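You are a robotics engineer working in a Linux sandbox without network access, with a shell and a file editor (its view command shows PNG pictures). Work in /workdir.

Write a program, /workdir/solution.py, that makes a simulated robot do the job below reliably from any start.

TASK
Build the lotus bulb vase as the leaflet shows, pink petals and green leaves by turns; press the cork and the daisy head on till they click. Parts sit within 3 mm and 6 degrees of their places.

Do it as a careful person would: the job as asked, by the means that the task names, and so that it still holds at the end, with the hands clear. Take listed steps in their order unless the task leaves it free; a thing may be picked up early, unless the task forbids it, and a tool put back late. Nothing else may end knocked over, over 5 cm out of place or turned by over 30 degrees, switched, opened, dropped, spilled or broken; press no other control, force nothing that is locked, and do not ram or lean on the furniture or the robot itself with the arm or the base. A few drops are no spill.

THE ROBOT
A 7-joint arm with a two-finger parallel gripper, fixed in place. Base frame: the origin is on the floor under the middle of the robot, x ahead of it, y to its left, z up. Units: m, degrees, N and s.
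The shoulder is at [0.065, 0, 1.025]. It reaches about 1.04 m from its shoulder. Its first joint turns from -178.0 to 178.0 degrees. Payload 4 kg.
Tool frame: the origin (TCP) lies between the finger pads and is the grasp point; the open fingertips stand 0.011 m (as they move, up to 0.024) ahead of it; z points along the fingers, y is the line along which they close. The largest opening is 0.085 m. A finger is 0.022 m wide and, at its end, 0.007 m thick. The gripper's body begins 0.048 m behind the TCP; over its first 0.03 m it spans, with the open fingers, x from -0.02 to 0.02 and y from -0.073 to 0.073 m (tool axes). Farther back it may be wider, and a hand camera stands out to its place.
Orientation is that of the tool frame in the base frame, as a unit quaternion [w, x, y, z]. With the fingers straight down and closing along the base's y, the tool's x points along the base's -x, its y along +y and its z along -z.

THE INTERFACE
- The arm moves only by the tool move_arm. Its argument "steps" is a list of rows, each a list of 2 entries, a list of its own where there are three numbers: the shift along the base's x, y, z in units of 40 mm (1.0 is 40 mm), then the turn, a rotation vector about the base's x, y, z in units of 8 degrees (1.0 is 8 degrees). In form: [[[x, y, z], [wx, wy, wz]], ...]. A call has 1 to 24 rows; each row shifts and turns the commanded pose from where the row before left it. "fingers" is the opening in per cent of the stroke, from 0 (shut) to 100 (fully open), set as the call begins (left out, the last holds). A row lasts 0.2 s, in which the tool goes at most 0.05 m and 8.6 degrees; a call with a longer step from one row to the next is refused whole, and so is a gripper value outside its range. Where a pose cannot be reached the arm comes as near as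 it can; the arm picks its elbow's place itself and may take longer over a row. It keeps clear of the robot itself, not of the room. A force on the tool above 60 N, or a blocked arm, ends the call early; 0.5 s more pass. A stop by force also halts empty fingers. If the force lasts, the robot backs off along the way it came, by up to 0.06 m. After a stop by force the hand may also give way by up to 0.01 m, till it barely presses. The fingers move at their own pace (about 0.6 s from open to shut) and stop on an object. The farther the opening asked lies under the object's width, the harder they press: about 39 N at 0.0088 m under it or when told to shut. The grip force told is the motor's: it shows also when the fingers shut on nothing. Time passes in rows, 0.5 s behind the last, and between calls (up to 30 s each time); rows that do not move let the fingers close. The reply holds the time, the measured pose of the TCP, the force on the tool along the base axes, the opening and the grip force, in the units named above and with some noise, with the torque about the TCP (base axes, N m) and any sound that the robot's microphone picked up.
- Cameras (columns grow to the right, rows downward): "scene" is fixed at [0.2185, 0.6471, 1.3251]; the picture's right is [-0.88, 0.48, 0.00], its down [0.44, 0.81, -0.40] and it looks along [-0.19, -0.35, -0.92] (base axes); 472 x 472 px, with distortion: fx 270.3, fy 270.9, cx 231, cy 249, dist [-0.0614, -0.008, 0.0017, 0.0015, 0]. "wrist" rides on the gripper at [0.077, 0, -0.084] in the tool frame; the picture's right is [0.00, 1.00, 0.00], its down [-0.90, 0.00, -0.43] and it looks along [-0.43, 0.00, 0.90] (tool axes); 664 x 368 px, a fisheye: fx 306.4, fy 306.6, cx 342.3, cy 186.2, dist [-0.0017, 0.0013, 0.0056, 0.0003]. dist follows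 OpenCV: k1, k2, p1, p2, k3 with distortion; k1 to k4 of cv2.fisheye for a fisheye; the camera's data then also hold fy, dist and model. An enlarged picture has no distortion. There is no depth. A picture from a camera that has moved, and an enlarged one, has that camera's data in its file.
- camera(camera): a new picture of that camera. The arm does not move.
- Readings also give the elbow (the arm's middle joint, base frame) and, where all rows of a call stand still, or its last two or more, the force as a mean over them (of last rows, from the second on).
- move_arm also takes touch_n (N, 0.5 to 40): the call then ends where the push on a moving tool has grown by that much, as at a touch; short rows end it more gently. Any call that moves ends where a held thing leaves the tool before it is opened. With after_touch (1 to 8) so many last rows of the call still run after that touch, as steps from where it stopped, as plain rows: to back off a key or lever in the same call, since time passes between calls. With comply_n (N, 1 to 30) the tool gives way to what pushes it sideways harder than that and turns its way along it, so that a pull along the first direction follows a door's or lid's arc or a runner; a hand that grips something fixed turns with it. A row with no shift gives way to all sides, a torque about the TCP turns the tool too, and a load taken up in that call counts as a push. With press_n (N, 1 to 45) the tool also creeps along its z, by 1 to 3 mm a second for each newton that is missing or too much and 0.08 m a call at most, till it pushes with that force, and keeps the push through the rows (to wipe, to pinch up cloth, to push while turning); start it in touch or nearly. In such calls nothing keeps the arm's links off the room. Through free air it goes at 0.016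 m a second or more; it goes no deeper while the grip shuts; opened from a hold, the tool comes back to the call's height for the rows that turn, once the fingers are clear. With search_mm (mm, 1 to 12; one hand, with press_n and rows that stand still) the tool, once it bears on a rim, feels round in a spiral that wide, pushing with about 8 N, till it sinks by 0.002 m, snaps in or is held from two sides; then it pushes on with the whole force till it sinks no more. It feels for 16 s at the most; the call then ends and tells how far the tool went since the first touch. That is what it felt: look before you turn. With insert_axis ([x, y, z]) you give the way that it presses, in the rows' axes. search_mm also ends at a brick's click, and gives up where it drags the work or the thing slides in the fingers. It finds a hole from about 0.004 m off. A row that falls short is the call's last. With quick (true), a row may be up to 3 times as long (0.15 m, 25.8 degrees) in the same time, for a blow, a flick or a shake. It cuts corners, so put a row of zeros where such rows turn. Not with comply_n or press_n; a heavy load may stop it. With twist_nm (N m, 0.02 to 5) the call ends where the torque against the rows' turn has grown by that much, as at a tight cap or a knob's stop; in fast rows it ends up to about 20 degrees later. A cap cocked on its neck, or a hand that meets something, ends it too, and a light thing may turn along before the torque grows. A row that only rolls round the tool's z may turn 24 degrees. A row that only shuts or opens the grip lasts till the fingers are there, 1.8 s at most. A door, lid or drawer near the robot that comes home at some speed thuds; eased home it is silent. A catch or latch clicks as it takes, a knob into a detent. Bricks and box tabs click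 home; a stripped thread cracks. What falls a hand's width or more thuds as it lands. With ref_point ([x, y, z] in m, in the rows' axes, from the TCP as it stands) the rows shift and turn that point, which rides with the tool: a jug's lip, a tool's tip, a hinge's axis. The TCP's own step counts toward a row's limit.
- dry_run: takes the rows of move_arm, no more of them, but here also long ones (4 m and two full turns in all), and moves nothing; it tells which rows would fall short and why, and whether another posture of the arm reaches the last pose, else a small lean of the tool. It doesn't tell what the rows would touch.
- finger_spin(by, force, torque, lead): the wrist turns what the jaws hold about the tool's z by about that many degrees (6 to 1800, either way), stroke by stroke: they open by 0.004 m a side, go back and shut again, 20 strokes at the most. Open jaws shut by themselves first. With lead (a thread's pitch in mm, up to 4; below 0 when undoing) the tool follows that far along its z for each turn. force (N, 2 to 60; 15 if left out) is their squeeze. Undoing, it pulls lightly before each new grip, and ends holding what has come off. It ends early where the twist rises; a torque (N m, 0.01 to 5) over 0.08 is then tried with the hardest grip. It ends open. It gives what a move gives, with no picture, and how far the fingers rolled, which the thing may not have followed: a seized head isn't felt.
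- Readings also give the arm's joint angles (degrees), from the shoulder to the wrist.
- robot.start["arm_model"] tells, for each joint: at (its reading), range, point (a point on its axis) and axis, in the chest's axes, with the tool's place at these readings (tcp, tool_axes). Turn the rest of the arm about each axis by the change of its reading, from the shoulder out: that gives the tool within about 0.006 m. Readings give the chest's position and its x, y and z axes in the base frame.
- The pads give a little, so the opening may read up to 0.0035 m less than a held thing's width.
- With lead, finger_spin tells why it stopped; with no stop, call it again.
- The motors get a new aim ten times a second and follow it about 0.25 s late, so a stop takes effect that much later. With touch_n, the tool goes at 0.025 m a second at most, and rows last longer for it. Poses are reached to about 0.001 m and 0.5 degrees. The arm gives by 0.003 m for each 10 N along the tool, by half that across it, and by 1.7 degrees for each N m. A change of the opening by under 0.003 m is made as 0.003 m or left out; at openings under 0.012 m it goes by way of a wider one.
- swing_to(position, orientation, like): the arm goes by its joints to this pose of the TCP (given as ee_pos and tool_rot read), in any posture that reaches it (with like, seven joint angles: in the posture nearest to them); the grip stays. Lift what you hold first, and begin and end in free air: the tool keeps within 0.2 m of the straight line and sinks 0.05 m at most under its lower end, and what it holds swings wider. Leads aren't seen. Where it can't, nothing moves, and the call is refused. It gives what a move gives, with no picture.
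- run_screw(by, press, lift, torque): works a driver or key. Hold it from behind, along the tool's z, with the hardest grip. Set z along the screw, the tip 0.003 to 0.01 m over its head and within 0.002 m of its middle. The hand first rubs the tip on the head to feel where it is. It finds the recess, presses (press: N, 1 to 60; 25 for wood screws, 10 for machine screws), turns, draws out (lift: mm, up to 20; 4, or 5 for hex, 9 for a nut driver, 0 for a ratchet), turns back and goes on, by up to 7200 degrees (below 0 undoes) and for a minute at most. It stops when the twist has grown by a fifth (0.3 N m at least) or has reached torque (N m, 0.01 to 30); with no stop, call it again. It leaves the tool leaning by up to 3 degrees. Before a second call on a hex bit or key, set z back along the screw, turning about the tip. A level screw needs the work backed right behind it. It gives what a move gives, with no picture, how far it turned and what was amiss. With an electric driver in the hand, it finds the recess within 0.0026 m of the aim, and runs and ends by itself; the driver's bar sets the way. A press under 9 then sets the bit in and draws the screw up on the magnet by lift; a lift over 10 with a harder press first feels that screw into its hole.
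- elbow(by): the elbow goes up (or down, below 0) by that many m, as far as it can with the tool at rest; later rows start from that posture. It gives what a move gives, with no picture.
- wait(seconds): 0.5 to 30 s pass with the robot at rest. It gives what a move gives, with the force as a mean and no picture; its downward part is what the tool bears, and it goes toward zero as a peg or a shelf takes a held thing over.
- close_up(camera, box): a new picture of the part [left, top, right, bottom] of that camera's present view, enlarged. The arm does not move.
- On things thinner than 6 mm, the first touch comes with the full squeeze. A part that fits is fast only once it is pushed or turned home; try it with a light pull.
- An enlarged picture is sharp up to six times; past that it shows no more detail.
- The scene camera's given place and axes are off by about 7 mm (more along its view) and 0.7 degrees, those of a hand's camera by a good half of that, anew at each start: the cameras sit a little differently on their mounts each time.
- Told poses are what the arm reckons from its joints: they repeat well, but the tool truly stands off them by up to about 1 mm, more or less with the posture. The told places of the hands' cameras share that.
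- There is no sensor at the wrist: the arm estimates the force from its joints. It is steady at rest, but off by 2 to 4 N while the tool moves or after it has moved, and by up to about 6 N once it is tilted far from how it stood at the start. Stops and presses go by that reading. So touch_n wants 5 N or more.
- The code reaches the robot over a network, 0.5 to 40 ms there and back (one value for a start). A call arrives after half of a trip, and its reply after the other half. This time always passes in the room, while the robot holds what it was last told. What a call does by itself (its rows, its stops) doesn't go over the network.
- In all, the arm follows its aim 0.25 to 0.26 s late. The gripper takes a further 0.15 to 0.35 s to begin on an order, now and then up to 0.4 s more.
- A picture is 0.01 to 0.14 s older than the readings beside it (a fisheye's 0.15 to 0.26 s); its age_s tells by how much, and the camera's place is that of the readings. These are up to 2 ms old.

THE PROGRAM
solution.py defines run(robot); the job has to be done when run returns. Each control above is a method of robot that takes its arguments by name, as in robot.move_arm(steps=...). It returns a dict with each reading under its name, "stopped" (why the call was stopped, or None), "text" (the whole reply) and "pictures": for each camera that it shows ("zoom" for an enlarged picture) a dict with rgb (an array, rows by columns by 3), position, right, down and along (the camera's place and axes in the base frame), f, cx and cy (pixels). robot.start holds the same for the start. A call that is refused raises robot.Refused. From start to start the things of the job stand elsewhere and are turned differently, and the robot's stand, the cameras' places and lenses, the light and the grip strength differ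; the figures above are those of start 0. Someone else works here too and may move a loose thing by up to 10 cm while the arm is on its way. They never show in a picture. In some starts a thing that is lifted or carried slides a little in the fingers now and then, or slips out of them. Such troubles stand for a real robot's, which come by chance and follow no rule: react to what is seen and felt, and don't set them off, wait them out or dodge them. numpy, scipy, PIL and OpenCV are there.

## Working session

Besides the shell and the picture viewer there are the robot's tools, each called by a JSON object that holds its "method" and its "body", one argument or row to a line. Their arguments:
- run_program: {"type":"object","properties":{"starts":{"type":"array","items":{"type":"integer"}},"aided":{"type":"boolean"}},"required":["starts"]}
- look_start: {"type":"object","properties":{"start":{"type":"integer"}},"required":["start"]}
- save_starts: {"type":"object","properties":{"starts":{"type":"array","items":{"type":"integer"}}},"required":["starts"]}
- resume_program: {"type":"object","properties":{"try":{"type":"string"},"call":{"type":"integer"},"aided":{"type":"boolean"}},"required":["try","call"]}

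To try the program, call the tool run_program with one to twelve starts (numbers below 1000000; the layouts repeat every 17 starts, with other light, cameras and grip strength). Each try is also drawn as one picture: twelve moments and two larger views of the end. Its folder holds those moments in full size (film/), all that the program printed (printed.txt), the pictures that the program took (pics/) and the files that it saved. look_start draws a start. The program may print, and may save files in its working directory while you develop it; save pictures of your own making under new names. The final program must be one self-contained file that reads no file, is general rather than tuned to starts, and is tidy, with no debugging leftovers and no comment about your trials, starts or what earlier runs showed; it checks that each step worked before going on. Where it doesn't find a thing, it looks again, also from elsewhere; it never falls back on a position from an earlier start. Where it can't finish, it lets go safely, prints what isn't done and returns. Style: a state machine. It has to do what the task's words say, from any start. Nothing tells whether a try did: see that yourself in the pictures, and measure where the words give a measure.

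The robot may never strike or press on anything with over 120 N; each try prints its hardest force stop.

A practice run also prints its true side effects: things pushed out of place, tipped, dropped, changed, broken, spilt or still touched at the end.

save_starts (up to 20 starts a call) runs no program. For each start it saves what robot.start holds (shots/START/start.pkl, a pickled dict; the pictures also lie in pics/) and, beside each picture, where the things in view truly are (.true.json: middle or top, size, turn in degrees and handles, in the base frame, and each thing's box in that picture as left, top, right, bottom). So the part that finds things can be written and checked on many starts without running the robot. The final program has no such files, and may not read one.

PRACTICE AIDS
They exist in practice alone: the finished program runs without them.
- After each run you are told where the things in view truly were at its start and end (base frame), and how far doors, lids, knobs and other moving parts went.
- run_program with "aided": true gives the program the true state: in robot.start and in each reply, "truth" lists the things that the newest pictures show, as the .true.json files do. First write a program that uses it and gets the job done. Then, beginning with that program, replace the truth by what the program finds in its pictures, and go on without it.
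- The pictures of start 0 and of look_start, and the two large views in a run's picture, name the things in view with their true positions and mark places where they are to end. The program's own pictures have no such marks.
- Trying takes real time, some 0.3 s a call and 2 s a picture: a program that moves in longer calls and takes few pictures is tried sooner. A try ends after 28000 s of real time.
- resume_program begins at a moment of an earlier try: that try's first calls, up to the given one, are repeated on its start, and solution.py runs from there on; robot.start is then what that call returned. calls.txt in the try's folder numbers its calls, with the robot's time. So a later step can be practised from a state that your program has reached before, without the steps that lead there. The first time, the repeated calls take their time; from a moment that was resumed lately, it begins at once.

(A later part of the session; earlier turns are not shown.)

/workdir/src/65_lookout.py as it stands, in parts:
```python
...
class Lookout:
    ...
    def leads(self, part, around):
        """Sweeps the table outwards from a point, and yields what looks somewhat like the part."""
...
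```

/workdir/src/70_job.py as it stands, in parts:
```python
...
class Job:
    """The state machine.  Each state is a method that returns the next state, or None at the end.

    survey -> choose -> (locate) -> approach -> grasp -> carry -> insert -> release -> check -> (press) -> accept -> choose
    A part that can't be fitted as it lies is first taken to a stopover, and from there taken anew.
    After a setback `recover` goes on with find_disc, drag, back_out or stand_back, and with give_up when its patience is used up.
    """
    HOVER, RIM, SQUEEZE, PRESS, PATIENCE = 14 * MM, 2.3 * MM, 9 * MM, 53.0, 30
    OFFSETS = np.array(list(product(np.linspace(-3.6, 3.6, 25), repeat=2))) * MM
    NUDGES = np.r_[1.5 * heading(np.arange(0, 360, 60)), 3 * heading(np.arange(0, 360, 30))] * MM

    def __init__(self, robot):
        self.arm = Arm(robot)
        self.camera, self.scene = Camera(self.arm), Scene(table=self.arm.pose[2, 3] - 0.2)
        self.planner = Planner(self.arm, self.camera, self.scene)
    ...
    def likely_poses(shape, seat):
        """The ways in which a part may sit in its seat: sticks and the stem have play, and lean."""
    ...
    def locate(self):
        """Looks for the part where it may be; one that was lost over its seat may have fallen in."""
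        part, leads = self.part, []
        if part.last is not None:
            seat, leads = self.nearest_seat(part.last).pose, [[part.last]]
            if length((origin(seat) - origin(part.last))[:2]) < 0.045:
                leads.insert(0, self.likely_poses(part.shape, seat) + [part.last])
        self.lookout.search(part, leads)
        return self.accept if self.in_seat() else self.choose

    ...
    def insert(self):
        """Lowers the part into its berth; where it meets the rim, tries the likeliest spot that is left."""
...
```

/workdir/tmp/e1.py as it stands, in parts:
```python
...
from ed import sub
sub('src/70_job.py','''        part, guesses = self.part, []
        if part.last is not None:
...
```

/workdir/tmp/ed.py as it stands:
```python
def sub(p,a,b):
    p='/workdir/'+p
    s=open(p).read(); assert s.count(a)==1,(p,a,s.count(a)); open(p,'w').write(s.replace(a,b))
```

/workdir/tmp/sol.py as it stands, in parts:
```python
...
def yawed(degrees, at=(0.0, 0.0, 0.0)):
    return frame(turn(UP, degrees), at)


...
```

```bash
cd /workdir && python3 - <<'E'
import sys; sys.path.insert(0,'tmp')
from ed import sub
sub('src/70_job.py', '''                leads.insert(0, self.likely_poses(part.shape, seat) + [part.last])''',
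'''                spun = [seat @ yawed(angle) for angle in part.shape.spins[1:]]
                leads.insert(0, self.likely_poses(part.shape, seat) + spun + [part.last])''')
sub('src/70_job.py', '''    survey -> choose -> (locate) -> approach -> grasp -> carry -> insert -> release -> check -> (press) -> accept -> choose
    A part that can't be fitted as it lies is first taken to a stopover, and from there taken anew.
    After a setback `recover` goes on with find_disc, drag, back_out or stand_back, and with give_up when its patience is used up.
''', '''    survey -> choose -> (locate) -> approach -> grasp -> carry -> insert -> (straighten) -> release -> check -> accept -> choose

    `accept` first sends a part that has not clicked to `press`, and a leaning daisy to `centre`.  A part that can't be
    fitted as it lies is taken to a stopover (`set_down`), and from there taken anew.  After a setback `recover` goes on
    with find_disc, drag, back_out (-> put_down) or stand_back, and with give_up when its patience is used up.
''')
E
./build.sh dev/hooks.py dev/log.py; grep -h "Setback" runs/0{37,40,42,45}*/printed.txt | sed 's/^[0-9]* //' | sort | uniq -c | sort -rn | head -30; du -sh runs; df -h /workdir | tail -1
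```

```text
     32 Setback: the hand did not get where it should (no way there)
     30 Setback: the bulb does not show in the fingers
     22 Setback: the bulb is not where it was
     14 Setback: the petal does not go in
     10 Setback: there is no way to move the petal
     10 Setback: there is no way to move the leaf
      5 Setback: the leaf does not sit as it should
      4 Setback: the hand did not get where it should (stopped in row 9: the held thing left the tool; the commanded pose is now the measured one)
      3 Setback: the leaf does not go in
      3 Setback: the disc is not where it was
      2 Setback: there is no way to move the stem
      2 Setback: there is no way to move the daisy
      2 Setback: there is no way to move the bulb
      2 Setback: the leaf does not show in the fingers
      2 Setback: the hand did not get where it should (stopped in row 13: the held thing left the tool; the commanded pose is now the measured one)
      2 Setback: the cork is nowhere to be seen
      1 Setback: the petal has turned in the fingers
      1 Setback: the petal does not sit as it should
      1 Setback: the hand did not get where it should (stopped in row 8: the held thing left the tool; the commanded pose is now the measured one)
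      1 Setback: the hand did not get where it should (stopped in row 6: the held thing left the tool; the commanded pose is now the measured one)
      1 Setback: the hand did not get where it should (stopped in row 5: the held thing left the tool; the commanded pose is now the measured one)
      1 Setback: the hand did not get where it should (stopped in row 15: the held thing left the tool; the commanded pose is now the measured one)
      1 Setback: the fingers missed the stem
      1 Setback: the fingers missed the leaf
      1 Setback: the fingers missed the daisy
      1 Setback: the fingers missed the cork
      1 Setback: the cork looks different each time
8.1G	runs
/dev/vda        252G  9.6G   72G  12% /
```

{"method": "run_program", "body": {
  "starts": [76,77,78,79,80,81,82,83,84,85,86,88]
}}

```text
start 76: the program ran to its end; ended at 1436 s after 826 calls; force stops 0; side effects: none; picture: runs/056_start76/film.png
truly, at the start (base frame, m): slotted lotus disc middle [0.431, 0.392, 0.774], turned -44.0 degrees; pink craft stick petal middle [0.197, 0.571, 0.812], turned 43.0 degrees; green craft stick leaf middle [0.263, 0.499, 0.801], turned 43.0 degrees; pink craft stick petal middle [0.29, 0.589, 0.812], turned 43.0 degrees; green craft stick leaf middle [0.229, 0.536, 0.801], turned 43.0 degrees; pink craft stick petal middle [0.298, 0.461, 0.812], turned 43.0 degrees; green craft stick leaf middle [0.254, 0.627, 0.801], turned 43.0 degrees; pink craft stick petal middle [0.357, 0.515, 0.812], turned 43.0 degrees; large pearl ring middle [0.49, 0.228, 0.779], turned -45.0 degrees; dabbed bulb middle [0.74, 0.368, 0.787], turned -18.0 degrees; small pearl ring middle [0.539, 0.178, 0.778], turned -45.0 degrees; flower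 stem middle [0.628, 0.259, 0.807], turned -45.0 degrees; cork middle [0.719, 0.179, 0.772], turned -6.0 degrees; daisy head middle [0.437, 0.168, 0.779], turned 61.0 degrees; petal board middle [0.276, 0.545, 0.769], turned -47.0 degrees
truly, at the end (base frame, m): slotted lotus disc middle [0.431, 0.393, 0.774], turned -44.0 degrees; pink craft stick petal middle [0.387, 0.347, 0.807], turned -44.0 degrees; green craft stick leaf middle [0.43, 0.451, 0.797], turned 1.0 degrees; pink craft stick petal middle [0.475, 0.438, 0.807], turned -44.0 degrees; green craft stick leaf middle [0.433, 0.334, 0.797], turned 1.0 degrees; pink craft stick petal middle [0.386, 0.436, 0.807], turned 46.0 degrees; green craft stick leaf middle [0.49, 0.394, 0.797], turned 91.0 degrees; pink craft stick petal middle [0.477, 0.349, 0.807], turned 46.0 degrees; green craft stick leaf middle [0.373, 0.391, 0.797], turned 91.0 degrees; large pearl ring middle [0.431, 0.392, 0.784], turned -21.0 degrees; dabbed bulb middle [0.431, 0.392, 0.833], turned -55.0 degrees; small pearl ring middle [0.431, 0.392, 0.857], turned -38.0 degrees; flower stem middle [0.431, 0.392, 0.921], turned -24.0 degrees; cork middle [0.431, 0.392, 0.889], turned 15.0 degrees; daisy head middle [0.431, 0.392, 0.963], turned 77.0 degrees; trimmings board middle [0.567, 0.214, 0.77], turned -45.0 degrees
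truly, parts that move: tweezers arm turns from 0 (shut) to 4 (open) degrees: -0 at the start, -0 to -0 on the way, -0 at the end
194 Setback: the bulb does not go in
282 Setback: the bulb does not go in
377 Setback: the bulb does not go in
391 Setback: the bulb is not where it was
The vase is built.
calls 826 shots 132 cpu 136

start 77: the program ran to its end; ended at 858 s after 514 calls; force stops 0; side effects: none; picture: runs/056_start77/film.png
truly, at the start (base frame, m): slotted lotus disc middle [0.369, 0.34, 0.774], turned -40.0 degrees; pink craft stick petal middle [0.068, 0.515, 0.812], turned 52.0 degrees; green craft stick leaf middle [0.146, 0.455, 0.801], turned 52.0 degrees; pink craft stick petal middle [0.157, 0.547, 0.812], turned 52.0 degrees; green craft stick leaf middle [0.106, 0.486, 0.801], turned 52.0 degrees; pink craft stick petal middle [0.186, 0.423, 0.812], turned 52.0 degrees; green craft stick leaf middle [0.116, 0.58, 0.801], turned 52.0 degrees; pink craft stick petal middle [0.236, 0.486, 0.812], turned 52.0 degrees; green craft stick leaf middle [0.195, 0.518, 0.801], turned 52.0 degrees; large pearl ring middle [0.417, 0.161, 0.779], turned -45.0 degrees; dabbed bulb middle [0.495, 0.232, 0.825], turned -45.0 degrees; small pearl ring middle [0.467, 0.112, 0.778], turned -45.0 degrees; cork middle [0.508, 0.01, 0.779], turned -39.0 degrees; daisy head middle [0.545, 0.09, 0.779], turned -45.0 degrees; petal board middle [0.151, 0.502, 0.769], turned -38.0 degrees; lotus leaflet middle [0.476, 0.617, 0.893], turned -41.0 degrees
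truly, at the end (base frame, m): slotted lotus disc middle [0.369, 0.34, 0.774], turned -40.0 degrees; pink craft stick petal middle [0.329, 0.291, 0.807], turned -40.0 degrees; green craft stick leaf middle [0.363, 0.398, 0.797], turned 5.0 degrees; pink craft stick petal middle [0.41, 0.388, 0.807], turned -40.0 degrees; green craft stick leaf middle [0.311, 0.334, 0.797], turned -85.0 degrees; pink craft stick petal middle [0.321, 0.38, 0.807], turned 50.0 degrees; green craft stick leaf middle [0.375, 0.282, 0.797], turned -175.0 degrees; pink craft stick petal middle [0.417, 0.299, 0.807], turned 50.0 degrees; green craft stick leaf middle [0.427, 0.345, 0.797], turned -85.0 degrees; dabbed bulb middle [0.369, 0.34, 0.833], turned -31.0 degrees; small pearl ring middle [0.369, 0.34, 0.857], turned -39.0 degrees; flower stem middle [0.369, 0.34, 0.921], turned -16.0 degrees; cork middle [0.369, 0.34, 0.889], turned 11.0 degrees; daisy head middle [0.369, 0.34, 0.963], turned -9.0 degrees; lotus leaflet middle [0.476, 0.617, 0.893], turned -41.0 degrees; trimmings board middle [0.495, 0.147, 0.77], turned -45.0 degrees
The vase is built.
calls 514 shots 109 cpu 98

start 78: the program ran to its end; ended at 964 s after 563 calls; force stops 0; side effects: none; picture: runs/056_start78/film.png
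truly, at the start (base frame, m): slotted lotus disc middle [0.413, 0.372, 0.774], turned -132.0 degrees; pink craft stick petal middle [0.131, 0.561, 0.812], turned 53.0 degrees; green craft stick leaf middle [0.209, 0.502, 0.801], turned 53.0 degrees; pink craft stick petal middle [0.219, 0.594, 0.812], turned 53.0 degrees; green craft stick leaf middle [0.169, 0.532, 0.801], turned 53.0 degrees; pink craft stick petal middle [0.25, 0.47, 0.812], turned 53.0 degrees; green craft stick leaf middle [0.178, 0.626, 0.801], turned 53.0 degrees; pink craft stick petal middle [0.299, 0.534, 0.812], turned 53.0 degrees; green craft stick leaf middle [0.257, 0.565, 0.801], turned 53.0 degrees; large pearl ring middle [0.46, 0.198, 0.779], turned -45.0 degrees; dabbed bulb middle [0.537, 0.269, 0.825], turned -45.0 degrees; small pearl ring middle [0.509, 0.149, 0.778], turned -45.0 degrees; flower stem middle [0.597, 0.23, 0.807], turned -45.0 degrees; cork middle [0.648, 0.284, 0.772], turned 153.0 degrees; daisy head middle [0.53, 0.026, 0.779], turned 57.0 degrees; petal board middle [0.213, 0.549, 0.769], turned -37.0 degrees
truly, at the end (base frame, m): slotted lotus disc middle [0.413, 0.372, 0.774], turned -132.0 degrees; pink craft stick petal middle [0.366, 0.414, 0.807], turned 48.0 degrees; green craft stick leaf middle [0.355, 0.369, 0.797], turned 93.0 degrees; pink craft stick petal middle [0.46, 0.33, 0.807], turned 48.0 degrees; green craft stick leaf middle [0.416, 0.314, 0.797], turned -177.0 degrees; pink craft stick petal middle [0.455, 0.418, 0.807], turned 138.0 degrees; green craft stick leaf middle [0.471, 0.375, 0.797], turned 93.0 degrees; pink craft stick petal middle [0.371, 0.325, 0.807], turned -42.0 degrees; green craft stick leaf middle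 [0.41, 0.43, 0.797], turned 3.0 degrees; large pearl ring middle [0.413, 0.371, 0.784], turned 25.0 degrees; dabbed bulb middle [0.413, 0.372, 0.833], turned -35.0 degrees; small pearl ring middle [0.413, 0.372, 0.857], turned 37.0 degrees; flower stem middle [0.413, 0.373, 0.921], turned -19.0 degrees; cork middle [0.413, 0.372, 0.889], turned -157.0 degrees; daisy head middle [0.414, 0.373, 0.963], turned 93.0 degrees; trimmings board middle [0.537, 0.184, 0.77], turned -45.0 degrees
The vase is built.
calls 563 shots 113 cpu 109

start 79: the program ran to its end; ended at 782 s after 490 calls; force stops 0; side effects: none; picture: runs/056_start79/film.png
truly, at the start (base frame, m): slotted lotus disc middle [0.491, 0.338, 0.774], turned -47.0 degrees; pink craft stick petal middle [0.219, 0.482, 0.812], turned 44.0 degrees; green craft stick leaf middle [0.288, 0.412, 0.801], turned 44.0 degrees; pink craft stick petal middle [0.312, 0.502, 0.812], turned 44.0 degrees; green craft stick leaf middle [0.253, 0.447, 0.801], turned 44.0 degrees; pink craft stick petal middle [0.324, 0.374, 0.812], turned 44.0 degrees; green craft stick leaf middle [0.275, 0.539, 0.801], turned 44.0 degrees; pink craft stick petal middle [0.381, 0.43, 0.812], turned 44.0 degrees; green craft stick leaf middle [0.345, 0.467, 0.801], turned 44.0 degrees; large pearl ring middle [0.523, 0.121, 0.779], turned -45.0 degrees; dabbed bulb middle [0.602, 0.191, 0.825], turned -45.0 degrees; small pearl ring middle [0.572, 0.071, 0.778], turned -45.0 degrees; flower stem middle [0.661, 0.152, 0.807], turned -45.0 degrees; cork middle [0.673, 0.05, 0.779], turned -107.0 degrees; daisy head middle [0.701, 0.203, 0.771], turned -134.0 degrees; petal board middle [0.299, 0.457, 0.769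], turned -46.0 degrees
truly, at the end (base frame, m): slotted lotus disc middle [0.491, 0.338, 0.774], turned -47.0 degrees; pink craft stick petal middle [0.537, 0.381, 0.807], turned -47.0 degrees; green craft stick leaf middle [0.433, 0.34, 0.797], turned -92.0 degrees; pink craft stick petal middle [0.448, 0.384, 0.807], turned 43.0 degrees; green craft stick leaf middle [0.55, 0.336, 0.797], turned 88.0 degrees; pink craft stick petal middle [0.535, 0.292, 0.807], turned 43.0 degrees; green craft stick leaf middle [0.494, 0.396, 0.797], turned -2.0 degrees; pink craft stick petal middle [0.446, 0.295, 0.807], turned -47.0 degrees; green craft stick leaf middle [0.49, 0.28, 0.797], turned 178.0 degrees; dabbed bulb middle [0.491, 0.338, 0.833], turned -29.0 degrees; small pearl ring middle [0.491, 0.338, 0.857], turned -45.0 degrees; flower stem middle [0.491, 0.339, 0.921], turned -32.0 degrees; cork middle [0.491, 0.338, 0.889], turned -114.0 degrees; daisy head middle [0.491, 0.339, 0.963], turned -115.0 degrees; petal board middle [0.299, 0.457, 0.769], turned -46.0 degrees; lotus leaflet middle [0.617, 0.547, 0.893], turned -53.0 degrees
truly, parts that move: tweezers arm turns from 0 (shut) to 4 (open) degrees: -0 at the start, -0 to -0 on the way, -0 at the end; turntable plate turns from 0 (shut) to 360 (open) degrees: -0 at the start, -0 to -0 on the way, -0 at the end
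The vase is built.
calls 490 shots 110 cpu 90

start 80: the program ran to its end; ended at 951 s after 589 calls; force stops 0; side effects: none; picture: runs/056_start80/film.png
truly, at the start (base frame, m): slotted lotus disc middle [0.467, 0.298, 0.774], turned 137.0 degrees; pink craft stick petal middle [0.181, 0.47, 0.812], turned 46.0 degrees; green craft stick leaf middle [0.252, 0.401, 0.801], turned 46.0 degrees; pink craft stick petal middle [0.273, 0.492, 0.812], turned 46.0 degrees; green craft stick leaf middle [0.216, 0.436, 0.801], turned 46.0 degrees; pink craft stick petal middle [0.289, 0.365, 0.812], turned 46.0 degrees; green craft stick leaf middle [0.236, 0.529, 0.801], turned 46.0 degrees; pink craft stick petal middle [0.345, 0.422, 0.812], turned 46.0 degrees; green craft stick leaf middle [0.307, 0.459, 0.801], turned 46.0 degrees; large pearl ring middle [0.524, 0.105, 0.779], turned -42.0 degrees; dabbed bulb middle [0.598, 0.179, 0.825], turned -42.0 degrees; small pearl ring middle [0.576, 0.058, 0.778], turned -42.0 degrees; flower stem middle [0.66, 0.144, 0.807], turned -42.0 degrees; cork middle [0.669, 0.204, 0.779], turned 31.0 degrees; daisy head middle [0.423, 0.103, 0.771], turned -7.0 degrees; trimmings board middle [0.603, 0.095, 0.77], turned -42.0 degrees
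truly, at the end (base frame, m): slotted lotus disc middle [0.467, 0.298, 0.774], turned 137.0 degrees; pink craft stick petal middle [0.424, 0.252, 0.807], turned -43.0 degrees; green craft stick leaf middle [0.526, 0.3, 0.797], turned 92.0 degrees; pink craft stick petal middle [0.511, 0.344, 0.807], turned -43.0 degrees; green craft stick leaf middle [0.409, 0.296, 0.797], turned 92.0 degrees; pink craft stick petal middle [0.513, 0.255, 0.807], turned 47.0 degrees; green craft stick leaf middle [0.47, 0.24, 0.797], turned -178.0 degrees; pink craft stick petal middle [0.421, 0.341, 0.807], turned 47.0 degrees; green craft stick leaf middle [0.465, 0.356, 0.797], turned 2.0 degrees; large pearl ring middle [0.467, 0.299, 0.784], turned -36.0 degrees; dabbed bulb middle [0.468, 0.298, 0.833], turned -26.0 degrees; small pearl ring middle [0.468, 0.298, 0.857], turned -57.0 degrees; flower stem middle [0.468, 0.298, 0.921], turned -25.0 degrees; cork middle [0.468, 0.298, 0.889], turned 9.0 degrees; daisy head middle [0.469, 0.299, 0.963], turned -72.0 degrees; lotus leaflet middle [0.575, 0.581, 0.893], turned -43.0 degrees
312 Setback: the petal does not sit as it should
The vase is built.
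calls 589 shots 121 cpu 96

start 81: the program ran to its end; ended at 932 s after 549 calls; force stops 0; side effects: none; picture: runs/056_start81/film.png
truly, at the start (base frame, m): slotted lotus disc middle [0.461, 0.425, 0.774], turned -53.0 degrees; pink craft stick petal middle [0.202, 0.586, 0.812], turned 48.0 degrees; green craft stick leaf middle [0.274, 0.52, 0.801], turned 48.0 degrees; pink craft stick petal middle [0.293, 0.612, 0.812], turned 48.0 degrees; green craft stick leaf middle [0.237, 0.554, 0.801], turned 48.0 degrees; pink craft stick petal middle [0.313, 0.485, 0.812], turned 48.0 degrees; green craft stick leaf middle [0.254, 0.647, 0.801], turned 48.0 degrees; pink craft stick petal middle [0.367, 0.544, 0.812], turned 48.0 degrees; green craft stick leaf middle [0.328, 0.579, 0.801], turned 48.0 degrees; large pearl ring middle [0.53, 0.269, 0.779], turned -45.0 degrees; dabbed bulb middle [0.784, 0.419, 0.786], turned -65.0 degrees; small pearl ring middle [0.58, 0.219, 0.778], turned -45.0 degrees; flower stem middle [0.668, 0.301, 0.807], turned -45.0 degrees; cork middle [0.771, 0.233, 0.772], turned -125.0 degrees; daisy head middle [0.498, 0.182, 0.779], turned -120.0 degrees; trimmings board middle [0.608, 0.255, 0.77], turned -45.0 degrees
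truly, at the end (base frame, m): slotted lotus disc middle [0.461, 0.425, 0.774], turned -53.0 degrees; pink craft stick petal middle [0.512, 0.463, 0.807], turned -53.0 degrees; green craft stick leaf middle [0.454, 0.367, 0.797], turned -8.0 degrees; pink craft stick petal middle [0.424, 0.475, 0.807], turned 37.0 degrees; green craft stick leaf middle [0.469, 0.483, 0.797], turned -8.0 degrees; pink craft stick petal middle [0.499, 0.375, 0.807], turned 37.0 degrees; green craft stick leaf middle [0.519, 0.416, 0.797], turned 82.0 degrees; pink craft stick petal middle [0.411, 0.387, 0.807], turned -53.0 degrees; green craft stick leaf middle [0.404, 0.433, 0.797], turned 82.0 degrees; large pearl ring middle [0.462, 0.425, 0.784], turned -4.0 degrees; dabbed bulb middle [0.461, 0.425, 0.833], turned -20.0 degrees; small pearl ring middle [0.462, 0.425, 0.857], turned -7.0 degrees; flower stem middle [0.461, 0.425, 0.921], turned -25.0 degrees; cork middle [0.461, 0.425, 0.889], turned 30.0 degrees; daisy head middle [0.461, 0.425, 0.963], turned -98.0 degrees; petal board middle [0.283, 0.566, 0.769], turned -42.0 degrees
truly, parts that move: tweezers arm turns from 0 (shut) to 4 (open) degrees: -0 at the start, -0 to -0 on the way, -0 at the end
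The vase is built.
calls 549 shots 111 cpu 90

start 82: the program ran to its end; ended at 1105 s after 648 calls; force stops 0; side effects: none; picture: runs/056_start82/film.png
truly, at the start (base frame, m): slotted lotus disc middle [0.392, 0.357, 0.774], turned -38.0 degrees; pink craft stick petal middle [0.143, 0.573, 0.812], turned 46.0 degrees; green craft stick leaf middle [0.213, 0.505, 0.801], turned 46.0 degrees; pink craft stick petal middle [0.235, 0.595, 0.812], turned 46.0 degrees; green craft stick leaf middle [0.177, 0.54, 0.801], turned 46.0 degrees; pink craft stick petal middle [0.25, 0.468, 0.812], turned 46.0 degrees; green craft stick leaf middle [0.198, 0.632, 0.801], turned 46.0 degrees; pink craft stick petal middle [0.306, 0.525, 0.812], turned 46.0 degrees; green craft stick leaf middle [0.269, 0.562, 0.801], turned 46.0 degrees; large pearl ring middle [0.453, 0.2, 0.779], turned -45.0 degrees; dabbed bulb middle [0.682, 0.366, 0.786], turned -53.0 degrees; small pearl ring middle [0.502, 0.15, 0.778], turned -45.0 degrees; flower stem middle [0.591, 0.231, 0.807], turned -45.0 degrees; cork middle [0.38, 0.168, 0.779], turned -129.0 degrees; daisy head middle [0.488, 0.032, 0.771], turned 159.0 degrees; petal board middle [0.223, 0.551, 0.769], turned -44.0 degrees
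truly, at the end (base frame, m): slotted lotus disc middle [0.392, 0.357, 0.774], turned -39.0 degrees; pink craft stick petal middle [0.353, 0.308, 0.807], turned -39.0 degrees; green craft stick leaf middle [0.386, 0.415, 0.797], turned 6.0 degrees; pink craft stick petal middle [0.441, 0.318, 0.807], turned 51.0 degrees; green craft stick leaf middle [0.45, 0.363, 0.797], turned -84.0 degrees; pink craft stick petal middle [0.431, 0.407, 0.807], turned -39.0 degrees; green craft stick leaf middle [0.398, 0.299, 0.797], turned 6.0 degrees; pink craft stick petal middle [0.343, 0.397, 0.807], turned 51.0 degrees; green craft stick leaf middle [0.334, 0.35, 0.797], turned 96.0 degrees; dabbed bulb middle [0.392, 0.358, 0.833], turned 26.0 degrees; small pearl ring middle [0.392, 0.357, 0.857], turned -80.0 degrees; flower stem middle [0.393, 0.358, 0.921], turned -25.0 degrees; cork middle [0.392, 0.358, 0.889], turned -97.0 degrees; daisy head middle [0.394, 0.358, 0.963], turned -159.0 degrees; lotus leaflet middle [0.545, 0.6, 0.893], turned -46.0 degrees; trimmings board middle [0.531, 0.186, 0.77], turned -45.0 degrees
468 Setback: the leaf does not go in
The vase is built.
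calls 648 shots 117 cpu 106

start 83: the program ran to its end; ended at 1130 s after 666 calls; force stops 0; side effects: none; picture: runs/056_start83/film.png
truly, at the start (base frame, m): slotted lotus disc middle [0.558, 0.383, 0.774], turned -38.0 degrees; pink craft stick petal middle [0.285, 0.574, 0.812], turned 44.0 degrees; green craft stick leaf middle [0.353, 0.504, 0.801], turned 44.0 degrees; pink craft stick petal middle [0.377, 0.594, 0.812], turned 44.0 degrees; green craft stick leaf middle [0.318, 0.54, 0.801], turned 44.0 degrees; pink craft stick petal middle [0.389, 0.466, 0.812], turned 44.0 degrees; green craft stick leaf middle [0.341, 0.631, 0.801], turned 44.0 degrees; pink craft stick petal middle [0.446, 0.522, 0.812], turned 44.0 degrees; green craft stick leaf middle [0.41, 0.559, 0.801], turned 44.0 degrees; large pearl ring middle [0.631, 0.221, 0.779], turned -43.0 degrees; dabbed bulb middle [0.705, 0.294, 0.825], turned -43.0 degrees; small pearl ring middle [0.682, 0.173, 0.778], turned -43.0 degrees; flower stem middle [0.767, 0.258, 0.807], turned -43.0 degrees; cork middle [0.638, 0.103, 0.779], turned -123.0 degrees; daisy head middle [0.761, 0.155, 0.779], turned -43.0 degrees; trimmings board middle [0.709, 0.21, 0.77], turned -43.0 degrees
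truly, at the end (base frame, m): slotted lotus disc middle [0.558, 0.383, 0.774], turned -38.0 degrees; pink craft stick petal middle [0.598, 0.432, 0.807], turned -38.0 degrees; green craft stick leaf middle [0.501, 0.376, 0.797], turned 97.0 degrees; pink craft stick petal middle [0.608, 0.344, 0.807], turned 52.0 degrees; green craft stick leaf middle [0.551, 0.441, 0.797], turned 7.0 degrees; pink craft stick petal middle [0.509, 0.422, 0.807], turned 52.0 degrees; green craft stick leaf middle [0.616, 0.39, 0.797], turned -83.0 degrees; pink craft stick petal middle [0.519, 0.334, 0.807], turned 142.0 degrees; green craft stick leaf middle [0.566, 0.325, 0.797], turned -173.0 degrees; large pearl ring middle [0.56, 0.384, 0.784], turned 29.0 degrees; dabbed bulb middle [0.559, 0.383, 0.833], turned 11.0 degrees; small pearl ring middle [0.559, 0.383, 0.857], turned 27.0 degrees; flower stem middle [0.559, 0.383, 0.921], turned 14.0 degrees; cork middle [0.559, 0.383, 0.889], turned -61.0 degrees; daisy head middle [0.559, 0.383, 0.963], turned -23.0 degrees; petal board middle [0.362, 0.549, 0.769], turned -46.0 degrees
285 Setback: the petal has turned in the fingers
395 Setback: the petal does not go in
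571 Setback: the leaf does not sit as it should
The vase is built.
calls 666 shots 121 cpu 100

start 84: the program ran to its end; ended at 1456 s after 978 calls; force stops 0; side effects: none; picture: runs/056_start84/film.png
truly, at the start (base frame, m): slotted lotus disc middle [0.505, 0.337, 0.774], turned -150.0 degrees; pink craft stick petal middle [0.178, 0.487, 0.812], turned 42.0 degrees; green craft stick leaf middle [0.244, 0.414, 0.801], turned 42.0 degrees; pink craft stick petal middle [0.271, 0.503, 0.812], turned 42.0 degrees; green craft stick leaf middle [0.21, 0.451, 0.801], turned 42.0 degrees; pink craft stick petal middle [0.279, 0.375, 0.812], turned 42.0 degrees; green craft stick leaf middle [0.236, 0.542, 0.801], turned 42.0 degrees; pink craft stick petal middle [0.338, 0.429, 0.812], turned 42.0 degrees; green craft stick leaf middle [0.303, 0.468, 0.801], turned 42.0 degrees; large pearl ring middle [0.528, 0.118, 0.779], turned -43.0 degrees; dabbed bulb middle [0.748, 0.304, 0.786], turned 137.0 degrees; small pearl ring middle [0.579, 0.07, 0.778], turned -43.0 degrees; flower stem middle [0.664, 0.154, 0.807], turned -43.0 degrees; cork middle [0.522, 0.03, 0.779], turned 31.0 degrees; daisy head middle [0.452, 0.092, 0.779], turned -134.0 degrees; petal board middle [0.257, 0.459, 0.769], turned -48.0 degrees
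truly, at the end (base frame, m): slotted lotus disc middle [0.506, 0.336, 0.774], turned -150.0 degrees; pink craft stick petal middle [0.451, 0.304, 0.807], turned -60.0 degrees; green craft stick leaf middle [0.562, 0.321, 0.797], turned 75.0 degrees; pink craft stick petal middle [0.474, 0.39, 0.807], turned 30.0 degrees; green craft stick leaf middle [0.49, 0.279, 0.797], turned -15.0 degrees; pink craft stick petal middle [0.537, 0.281, 0.807], turned 30.0 degrees; green craft stick leaf middle [0.52, 0.392, 0.797], turned -15.0 degrees; pink craft stick petal middle [0.56, 0.367, 0.807], turned -60.0 degrees; green craft stick leaf middle [0.449, 0.35, 0.797], turned 75.0 degrees; dabbed bulb middle [0.506, 0.335, 0.833], turned 73.0 degrees; small pearl ring middle [0.506, 0.335, 0.857], turned -11.0 degrees; flower stem middle [0.506, 0.335, 0.921], turned -3.0 degrees; cork middle [0.506, 0.335, 0.889], turned 70.0 degrees; daisy head middle [0.507, 0.335, 0.964], turned -131.0 degrees; lotus leaflet middle [0.624, 0.557, 0.893], turned -45.0 degrees; trimmings board middle [0.606, 0.106, 0.77], turned -43.0 degrees
896 Setback: the daisy does not go in
The vase is built.
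calls 978 shots 121 cpu 92

start 85: the program ran to its end; ended at 816 s after 497 calls; force stops 0; side effects: none; picture: runs/056_start85/film.png
truly, at the start (base frame, m): slotted lotus disc middle [0.407, 0.462, 0.774], turned 140.0 degrees; pink craft stick petal middle [0.111, 0.598, 0.812], turned 48.0 degrees; green craft stick leaf middle [0.184, 0.532, 0.801], turned 48.0 degrees; pink craft stick petal middle [0.202, 0.624, 0.812], turned 48.0 degrees; green craft stick leaf middle [0.147, 0.566, 0.801], turned 48.0 degrees; pink craft stick petal middle [0.222, 0.498, 0.812], turned 48.0 degrees; green craft stick leaf middle [0.163, 0.659, 0.801], turned 48.0 degrees; pink craft stick petal middle [0.276, 0.557, 0.812], turned 48.0 degrees; green craft stick leaf middle [0.237, 0.592, 0.801], turned 48.0 degrees; large pearl ring middle [0.46, 0.269, 0.779], turned -45.0 degrees; dabbed bulb middle [0.566, 0.405, 0.823], turned 107.0 degrees; small pearl ring middle [0.509, 0.219, 0.778], turned -45.0 degrees; flower stem middle [0.597, 0.301, 0.807], turned -45.0 degrees; cork middle [0.663, 0.171, 0.772], turned 66.0 degrees; daisy head middle [0.435, 0.157, 0.775], turned 100.0 degrees; petal board middle [0.192, 0.579, 0.769], turned -42.0 degrees
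truly, at the end (base frame, m): slotted lotus disc middle [0.407, 0.462, 0.774], turned 140.0 degrees; pink craft stick petal middle [0.448, 0.511, 0.807], turned -40.0 degrees; green craft stick leaf middle [0.349, 0.457, 0.797], turned 95.0 degrees; pink craft stick petal middle [0.359, 0.503, 0.807], turned 50.0 degrees; green craft stick leaf middle [0.402, 0.52, 0.797], turned 5.0 degrees; pink craft stick petal middle [0.456, 0.422, 0.807], turned 50.0 degrees; green craft stick leaf middle [0.466, 0.468, 0.797], turned 95.0 degrees; pink craft stick petal middle [0.367, 0.414, 0.808], turned -40.0 degrees; green craft stick leaf middle [0.413, 0.404, 0.797], turned 5.0 degrees; dabbed bulb middle [0.408, 0.463, 0.833], turned 112.0 degrees; small pearl ring middle [0.408, 0.463, 0.857], turned 8.0 degrees; flower stem middle [0.407, 0.462, 0.921], turned -13.0 degrees; cork middle [0.408, 0.463, 0.889], turned 102.0 degrees; daisy head middle [0.406, 0.462, 0.964], turned -126.0 degrees; trimmings board middle [0.537, 0.255, 0.77], turned -45.0 degrees; petal board middle [0.192, 0.578, 0.769], turned -42.0 degrees
The vase is built.
calls 497 shots 109 cpu 88

start 86: the program ran to its end; ended at 860 s after 527 calls; force stops 0; side effects: none; picture: runs/056_start86/film.png
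truly, at the start (base frame, m): slotted lotus disc middle [0.378, 0.407, 0.774], turned -42.0 degrees; pink craft stick petal middle [0.093, 0.596, 0.812], turned 38.0 degrees; green craft stick leaf middle [0.154, 0.519, 0.801], turned 38.0 degrees; pink craft stick petal middle [0.187, 0.606, 0.812], turned 38.0 degrees; green craft stick leaf middle [0.123, 0.558, 0.801], turned 38.0 degrees; pink craft stick petal middle [0.186, 0.478, 0.812], turned 38.0 degrees; green craft stick leaf middle [0.155, 0.647, 0.801], turned 38.0 degrees; pink craft stick petal middle [0.249, 0.528, 0.812], turned 38.0 degrees; green craft stick leaf middle [0.217, 0.568, 0.801], turned 38.0 degrees; large pearl ring middle [0.421, 0.232, 0.779], turned -47.0 degrees; dabbed bulb middle [0.501, 0.3, 0.825], turned -47.0 degrees; small pearl ring middle [0.469, 0.181, 0.778], turned -47.0 degrees; flower stem middle [0.56, 0.259, 0.807], turned -47.0 degrees; cork middle [0.598, 0.36, 0.771], turned 75.0 degrees; daisy head middle [0.546, 0.157, 0.779], turned -47.0 degrees; trimmings board middle [0.498, 0.215, 0.77], turned -47.0 degrees
truly, at the end (base frame, m): slotted lotus disc middle [0.377, 0.407, 0.774], turned -42.0 degrees; pink craft stick petal middle [0.335, 0.361, 0.807], turned -42.0 degrees; green craft stick leaf middle [0.374, 0.465, 0.797], turned 3.0 degrees; pink craft stick petal middle [0.42, 0.454, 0.807], turned -42.0 degrees; green craft stick leaf middle [0.38, 0.349, 0.797], turned 3.0 degrees; pink craft stick petal middle [0.424, 0.364, 0.807], turned 48.0 degrees; green craft stick leaf middle [0.436, 0.41, 0.797], turned 93.0 degrees; pink craft stick petal middle [0.331, 0.449, 0.807], turned 48.0 degrees; green craft stick leaf middle [0.319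, 0.404, 0.797], turned 93.0 degrees; dabbed bulb middle [0.377, 0.407, 0.833], turned -37.0 degrees; small pearl ring middle [0.377, 0.407, 0.857], turned -37.0 degrees; flower stem middle [0.378, 0.407, 0.921], turned -23.0 degrees; cork middle [0.377, 0.407, 0.889], turned -110.0 degrees; daisy head middle [0.378, 0.407, 0.963], turned -13.0 degrees; trimmings board middle [0.498, 0.215, 0.77], turned -47.0 degrees; lotus leaflet middle [0.491, 0.681, 0.893], turned -52.0 degrees
truly, parts that move: tweezers arm turns from 0 (shut) to 4 (open) degrees: -0 at the start, -0 to -0 on the way, -0 at the end
The vase is built.
calls 527 shots 113 cpu 98

start 88: the program ran to its end; ended at 1317 s after 733 calls; force stops 0; side effects: none; picture: runs/056_start88/film.png
truly, at the start (base frame, m): slotted lotus disc middle [0.547, 0.317, 0.774], turned -41.0 degrees; pink craft stick petal middle [0.273, 0.476, 0.812], turned 41.0 degrees; green craft stick leaf middle [0.337, 0.402, 0.801], turned 41.0 degrees; pink craft stick petal middle [0.366, 0.491, 0.812], turned 41.0 degrees; green craft stick leaf middle [0.305, 0.44, 0.801], turned 41.0 degrees; pink craft stick petal middle [0.371, 0.363, 0.812], turned 41.0 degrees; green craft stick leaf middle [0.332, 0.53, 0.801], turned 41.0 degrees; pink craft stick petal middle [0.432, 0.415, 0.812], turned 41.0 degrees; green craft stick leaf middle [0.398, 0.455, 0.801], turned 41.0 degrees; large pearl ring middle [0.587, 0.11, 0.779], turned -46.0 degrees; dabbed bulb middle [0.688, 0.251, 0.823], turned -145.0 degrees; small pearl ring middle [0.636, 0.06, 0.778], turned -46.0 degrees; flower stem middle [0.725, 0.14, 0.807], turned -46.0 degrees; cork middle [0.646, -0.047, 0.779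], turned -32.0 degrees; daisy head middle [0.747, 0.016, 0.779], turned -40.0 degrees; trimmings board middle [0.664, 0.095, 0.77], turned -46.0 degrees
truly, at the end (base frame, m): slotted lotus disc middle [0.547, 0.317, 0.774], turned -40.0 degrees; pink craft stick petal middle [0.588, 0.365, 0.807], turned -40.0 degrees; green craft stick leaf middle [0.552, 0.259, 0.797], turned -175.0 degrees; pink craft stick petal middle [0.594, 0.276, 0.807], turned 50.0 degrees; green craft stick leaf middle [0.489, 0.312, 0.797], turned 95.0 degrees; pink craft stick petal middle [0.499, 0.357, 0.807], turned 50.0 degrees; green craft stick leaf middle [0.605, 0.322, 0.797], turned 95.0 degrees; pink craft stick petal middle [0.506, 0.269, 0.808], turned -40.0 degrees; green craft stick leaf middle [0.542, 0.375, 0.797], turned 5.0 degrees; large pearl ring middle [0.547, 0.317, 0.784], turned -4.0 degrees; dabbed bulb middle [0.547, 0.317, 0.833], turned -137.0 degrees; small pearl ring middle [0.547, 0.316, 0.858], turned -38.0 degrees; flower stem middle [0.547, 0.317, 0.921], turned -24.0 degrees; cork middle [0.547, 0.317, 0.889], turned 9.0 degrees; daisy head middle [0.547, 0.316, 0.963], turned 48.0 degrees; petal board middle [0.351, 0.448, 0.769], turned -49.0 degrees
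truly, parts that move: turntable plate turns from 0 (shut) to 360 (open) degrees: -0 at the start, -0 to -0 on the way, -0 at the end
The vase is built.
calls 733 shots 171 cpu 217
```

```bash
cd /workdir; sed -n 1,140p runs/056_start76/log.txt | cut -c1-220 | grep -v "^     #" | head -110
```

```text
SURVEY  #0 cpu 1
   disc 0.55 [-0.77 -0.31 -1.07] mm [-0.  0.  0.] deg shot 2
   disc 1.00 [-1.56 -0.2  -2.07] mm [ 0.2 -0.1  0.2] deg shot 5
   disc 1.00 [-0.1   1.67  2.61] mm [0.1 0.2 0.4] deg shot 6
   disc 1.00 [-1.47 -1.14  2.52] mm [-0.2  0.1 -0.2] deg shot 7
   disc 1.00 [-0.78  1.84 -2.22] mm [ 0.1 -0.2  0.3] deg shot 8
   disc 1.00 [-1.48 -0.1  -2.27] mm [ 0.1  0.1 -0.2] deg shot 9
   missing []
CHOOSE  #45 cpu 33
APPROACH large ring #45 cpu 33
   plan w55 cost 0.00 lean 0->0 roll 39->44 final ('disc', 0) [ 0.   0.  16.6] pitch 0 open 69 cpu 33
   confirm large ring True 0.85/0.89 [489.7 228.3 779. ] tilt 0.0 moved [ 0.4  0.2 -0.1] shot 16
GRASP large ring #49 cpu 33
CARRY large ring #54 cpu 33
   measure large ring 0.69/0.84 [-0.02 -0.36  0.02] mm [-0.8  0.2  0. ] deg shot 18
   disc 1.00 [-0.14  0.42 -0.06] mm [ 0. -0. -0.] deg shot 19
INSERT large ring #60 cpu 35
       at [ 0.   0.2 10.2] aim [-0.  0.]
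       at [ 0.  -0.4 -0.1] aim [0. 0.]
RELEASE large ring #62 cpu 35
   short -0.14
CHECK large ring #65 cpu 35
   disc 1.00 [ 0.36 -0.51  0.04] mm [0. 0. 0.] deg shot 20
   measure large ring 0.87/0.96 [-0.1   0.06  0.9 ] mm [ 0.  -0.1  1. ] deg shot 21
   off [-0.1   0.06  0.9 ] mm [ 0.  -0.1 -0. ] deg
CHOOSE large ring #68 cpu 35
APPROACH bulb #68 cpu 35
   plan w60 cost 3.06 lean 15->15 roll 46->-101 final ('table', None) [-5.1  0.  39.7] pitch 110 open 74 cpu 37
   confirm bulb True 0.83/0.69 [739.9 367.8 786.1] tilt 105.0 moved [ 0.3  0.4 -0.2] shot 22
GRASP bulb #72 cpu 38
CARRY bulb #78 cpu 38
   measure bulb 0.80/0.67 [ 0.42 -0.07  0.34] mm [-0.   0.2  0. ] deg shot 24
SET_DOWN bulb #85 cpu 41
RELEASE bulb #86 cpu 41
   short 0.08
APPROACH bulb #89 cpu 41
   plan w60 cost 1.73 lean 65->40 roll 153->-50 final ('disc', 0) [ 3.5  0.  45.6] pitch 40 open 74 cpu 41
   confirm bulb True 0.81/0.62 [559.5 107.9 794. ] tilt 105.0 moved [ 0.4 -0.2  0. ] shot 25
GRASP bulb #95 cpu 42
CARRY bulb #100 cpu 42
   measure bulb 0.66/0.51 [ 9.87  0.48 -4.62] mm [  0.7 -16.4  -0.8] deg shot 27
   disc 1.00 [-0.01  0.55 -0.39] mm [-0. -0. -0.] deg shot 28
INSERT bulb #107 cpu 45
       at [ 0.4  0.3 11.7] aim [ 0. -0.]
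       at [-0.5  1.1 12.2] aim [ 0. -0.]
       at [ 0.2 -0.2 12.1] aim [ 0. -0.]
       at [ 0.2 -0.3 12.1] aim [ 0. -0.]
       at [ 0.1 -0.7 12.5] aim [ 0. -0.]
       at [ 0.6 -0.4 11.7] aim [ 0. -0.]
       at [ 0.2  0.1 11.3] aim [ 0. -0.]
       at [ 0.4 -0.1 11.6] aim [ 0. -0.]
       at [ 0.4 -0.1 10. ] aim [ 0. -0.]
       at [-1.1 -0.1 11.9] aim [-0.6 -0. ]
       at [-0.2 -0.4 11.9] aim [-0.6 -0. ]
       at [-0.1 -0.2 12.2] aim [-0.6 -0. ]
       at [-0.4 -0.3 12. ] aim [-0.6 -0. ]
       at [-0.4 -0.3 11.5] aim [-0.6 -0. ]
       at [-0.4  0.1 11.9] aim [-0.6 -0. ]
       at [-1.1  0.7 12.1] aim [-0.6 -0. ]
       at [-0.9  0.6 11.9] aim [-0.6 -0. ]
       at [-0.3 -0.2 10.3] aim [-0.6 -0. ]
       at [-0.   0.9 11.9] aim [-0.3  0.6]
       at [-0.1  0.9 12.2] aim [-0.3  0.6]
       at [-0.1  0.1 12.4] aim [-0.3  0.6]
       at [ 0.1  0.3 11.9] aim [-0.3  0.6]
       at [ 0.2  0.5 11.7] aim [-0.3  0.6]
       at [ 0.1  0.2 12. ] aim [-0.3  0.6]
       at [ 0.   0.9 11.4] aim [-0.3  0.6]
       at [ 0.   0.9 11.7] aim [-0.3  0.6]
       at [0.1 0.3 9.8] aim [-0.3  0.6]
       at [-1.2  1.  11.7] aim [-0.9  0.6]
       at [-0.5  0.  12.6] aim [-0.9  0.6]
       at [-0.3  0.2 12.3] aim [-0.9  0.6]
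       at [-0.9  0.4 11.6] aim [-0.9  0.6]
       at [-0.8  0.1 10.4] aim [-0.9  0.6]
       at [-0.  -0.5 12.3] aim [ 0.3 -0.9]
       at [ 0.2 -0.4 11.6] aim [ 0.3 -0.9]
       at [ 0.2 -0.5 11.6] aim [ 0.3 -0.9]
       at [ 0.8 -1.  11.3] aim [ 0.3 -0.9]
       at [ 0.8 -0.8 11.4] aim [ 0.3 -0.9]
       at [ 0.9 -0.7 11.6] aim [ 0.3 -0.9]
       at [ 0.7 -0.4 12.2] aim [ 0.3 -0.9]
       at [ 0.3 -0.9 11.4] aim [ 0.3 -0.9]
       at [ 0.  -1.  10.4] aim [ 0.3 -0.9]
       at [ 0.2  1.3 11.3] aim [-0.   1.2]
```

```bash
cd /workdir && python3 story.py 056_start84 056_start88 056_start83 2>&1 | cut -c1-260 | head -70
```

```text
== 056_start84
large ring #46: p0/0>disc
bulb #70: p110/6>table p40/65>disc
small ring #122: p0/0>bulb
cork #153: p0/0>bulb PRESS
petal #216: p0/2>disc
petal #247: p5/2>disc
petal #277: p10/11>disc
petal #308: p15/13>disc
leaf #336: p10/10>disc
leaf #362: p10/11>disc
leaf #396: p0/2>disc
leaf #421: p5/6>disc
stem #445: p0/0>cork
daisy #477: p0/0>stem !896 daisy does not go in;
== 056_start88
large ring #47: p0/0>disc
bulb #70: p0/0>disc
small ring #94: p0/0>bulb
cork #127: st-NO 0.35/0.22 [361 519 776] t96 st-NO 0.23/0.19 [292 513 779] t83 st-NO 0.36/0.20 [287 442 774] t108 st-NO 0.24/0.21 [286 446 791] t74 st-NO 0.26/0.31 [126 839 770] t5 st-NO 0.29/0.38 [435 435 777] t104 st-NO 0.40/0.31 [287 440 771] t76 st-NO 0.30
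cork #331: p0/0>bulb PRESS
petal #395: p5/2>disc
petal #426: p0/3>disc
petal #459: p15/14>disc
petal #495: p15/17>disc
leaf #529: p10/11>disc
leaf #562: p0/1>disc
leaf #589: p10/11>disc
leaf #623: p10/9>disc
stem #647: p0/1>cork
daisy #682: p0/0>stem
== 056_start83
large ring #46: p0/0>disc
bulb #71: p10/10>disc
small ring #102: p0/0>bulb
cork #135: p0/0>bulb PRESS
petal #178: p0/3>disc
petal #202: p5/2>disc
petal #232: p10/11>disc
petal #267: p20/18>disc !285 has turned in the fingers; !395 does not go in; p20/20>disc
leaf #448: p10/10>disc
leaf #477: p10/11>disc
leaf #506: p10/10>disc
leaf #538: p30/31>disc !571 does not sit as it should; st 0.95/0.56 [615 390 796] t25
stem #584: p10/10>cork
daisy #618: p10/10>stem
```

```bash
cd /workdir && grep -v "^     #\|       at " runs/056_start76/log.txt | cut -c1-200 | sed -n 40,85p; echo ------; grep -n "" runs/056_start84/log.txt | grep -v "     #\|       at " | tail -32 | cut -c1-200; ls runs/056_start76/*.jpg | head -20
```

```text
   disc 1.00 [-0.01  0.55 -0.39] mm [-0. -0. -0.] deg shot 28
INSERT bulb #107 cpu 45
RECOVER bulb #194 cpu 47 the bulb does not go in
   short 13.67
BACK_OUT bulb #194 cpu 47
   plan w60 cost 0.00 lean -1->23 roll -61->-61 final ('disc', 0) [ 0.8  0.  52.3] pitch 23 open 60 cpu 47
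CARRY bulb #195 cpu 47
   measure bulb 0.58/0.49 [ 0.18  0.12 -0.01] mm [ 0.2 -0.2 -0.2] deg shot 30
   disc 1.00 [-0.39 -0.68  0.34] mm [-0.  0.  0.] deg shot 31
INSERT bulb #201 cpu 48
RECOVER bulb #282 cpu 50 the bulb does not go in
   short 14.12
BACK_OUT bulb #282 cpu 50
   plan w60 cost 0.00 lean -1->23 roll -51->-51 final ('disc', 0) [ 0.8  0.1 52.3] pitch 23 open 60 cpu 51
CARRY bulb #283 cpu 51
   measure bulb 0.62/0.55 [-0.11  0.26  0.04] mm [ 0.4  0.2 -0.5] deg shot 33
   disc 1.00 [ 0.17  0.36 -0.43] mm [-0. -0. -0.] deg shot 34
INSERT bulb #289 cpu 53
RECOVER bulb #377 cpu 54 the bulb does not go in
   short 14.29
BACK_OUT bulb #377 cpu 54
   plan w60 cost 0.00 lean -1->24 roll -46->-46 final ('table', None) [ 0.7  0.2 52.2] pitch 24 open 60 cpu 57
CARRY bulb #378 cpu 57
   measure bulb 0.78/0.56 [-0.08  1.05  0.02] mm [ 1.3  0.2 -1.7] deg shot 36
SET_DOWN bulb #383 cpu 60
RELEASE bulb #384 cpu 60
   short 1.75
APPROACH bulb #387 cpu 60
   plan w26 cost 0.00 lean 0->0 roll -44->-31 final ('disc', 0) [  0.    0.  115.7] pitch 0 open 40 cpu 60
   confirm bulb False 0.00/0.00 [559.5 107.9 823.2] tilt 0.0 moved [0. 0. 0.] shot 37
RECOVER bulb #391 cpu 60 the bulb is not where it was
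STAND_BACK bulb #391 cpu 60
LOCATE bulb #394 cpu 60
   study bulb True 0.66/0.68 [505.2 145.7 794.4] axis az 126 tilt 103.7 x tilt 166.3 sunk 0.0 from [559. 108. 823.] shots [38, 39, 40] cpu 71
   study bulb True 0.73/0.65 [505.1 145.6 794.5] axis az 126 tilt 103.8 x tilt 166.2 sunk -0.1 from [505. 146. 794.] shots [41, 42, 43] cpu 81
CHOOSE bulb #415 cpu 81
APPROACH bulb #415 cpu 81
   plan w60 cost 1.73 lean 65->40 roll -162->-44 final ('disc', 0) [ 3.5  0.  45.6] pitch 40 open 74 cpu 82
   confirm bulb True 0.81/0.63 [504.7 145.3 794. ] tilt 105.0 moved [-0.4 -0.3  0. ] shot 44
GRASP bulb #420 cpu 82
CARRY bulb #426 cpu 83
   measure bulb 0.57/0.74 [0.1  0.12 0.21] mm [ 0.1  0.2 -0.1] deg shot 46
   disc 1.00 [ 0.23  0.56 -0.21] mm [0. 0. 0.] deg shot 47
INSERT bulb #433 cpu 85
RELEASE bulb #451 cpu 85
   short 1.05
------
461:   measure stem 0.76/0.76 [0.05 0.07 0.02] mm [-0.5 -0.3 -0. ] deg shot 110
462:INSERT daisy #495 cpu 83
871:RECOVER daisy #896 cpu 87 the daisy does not go in
872:   short 8.58
873:BACK_OUT daisy #896 cpu 87
874:   plan w17 cost 0.00 lean -1->2 roll 25->25 final ('stem', 0) [ 0.3  0.5 35.9] pitch 1 open 17 cpu 87
875:CARRY daisy #897 cpu 87
876:   measure daisy 0.77/0.80 [0.35 0.51 2.31] mm [ 0.2 -0.1  2.2] deg shot 112
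877:   measure bulb 0.70/0.54 [ 1.33 -0.66  0.02] mm [-0.  0. -0.] deg shot 114
878:   measure cork 0.61/0.78 [-0.01  0.1   0.  ] mm [ 0. -0.  0.] deg shot 115
879:   measure stem 0.80/0.77 [-0.46  0.25 -0.09] mm [  -4.8    4.7 -119.9] deg shot 116
880:INSERT daisy #906 cpu 88
908:STRAIGHTEN daisy #930 cpu 89
909:RELEASE daisy #932 cpu 89
910:   short 1.71
911:CHECK daisy #935 cpu 89
912:   measure daisy 0.92/0.87 [-1.33  3.32  1.87] mm [-2.6 -1.5  0.8] deg shot 117
913:   off [-1.27  3.34  1.87] mm [-2.6 -1.5 -0.2] deg
914:CENTRE daisy #937 cpu 89
922:CHECK daisy #952 cpu 89
923:   measure daisy 0.91/0.82 [-1.94 -1.25  1.4 ] mm [ 1.3 -1.8 -0.2] deg shot 118
924:   off [-1.94 -1.25  1.4 ] mm [ 1.3 -1.8 -0.2] deg
925:CENTRE daisy #954 cpu 90
926:CHECK daisy #962 cpu 90
927:   measure daisy 0.89/0.79 [1.89 1.63 0.75] mm [-2.1  2.6 -0.1] deg shot 119
928:   off [1.89 1.63 0.75] mm [-2.1  2.6 -0.1] deg
929:CENTRE daisy #964 cpu 91
931:CHECK daisy #973 cpu 91
932:   measure daisy 0.89/0.91 [0.99 0.07 1.55] mm [-2.   0.8 -0. ] deg shot 120
933:   off [0.99 0.07 1.55] mm [-2.   0.8 -0. ] deg
934:CHOOSE daisy #975 cpu 92
935:LEAVE daisy #975 cpu 92
runs/056_start76/o016_c_largering.jpg
runs/056_start76/o018_largering.jpg
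runs/056_start76/o021_largering.jpg
runs/056_start76/o022_c_bulb.jpg
runs/056_start76/o024_bulb.jpg
runs/056_start76/o025_c_bulb.jpg
runs/056_start76/o027_bulb.jpg
runs/056_start76/o030_bulb.jpg
runs/056_start76/o033_bulb.jpg
runs/056_start76/o036_bulb.jpg
runs/056_start76/o037_c_bulb.jpg
runs/056_start76/o038_s_bulb.jpg
runs/056_start76/o039_s_bulb.jpg
runs/056_start76/o040_s_bulb.jpg
runs/056_start76/o041_s_bulb.jpg
runs/056_start76/o042_s_bulb.jpg
runs/056_start76/o043_s_bulb.jpg
runs/056_start76/o044_c_bulb.jpg
runs/056_start76/o046_bulb.jpg
runs/056_start76/o049_bulb.jpg
```

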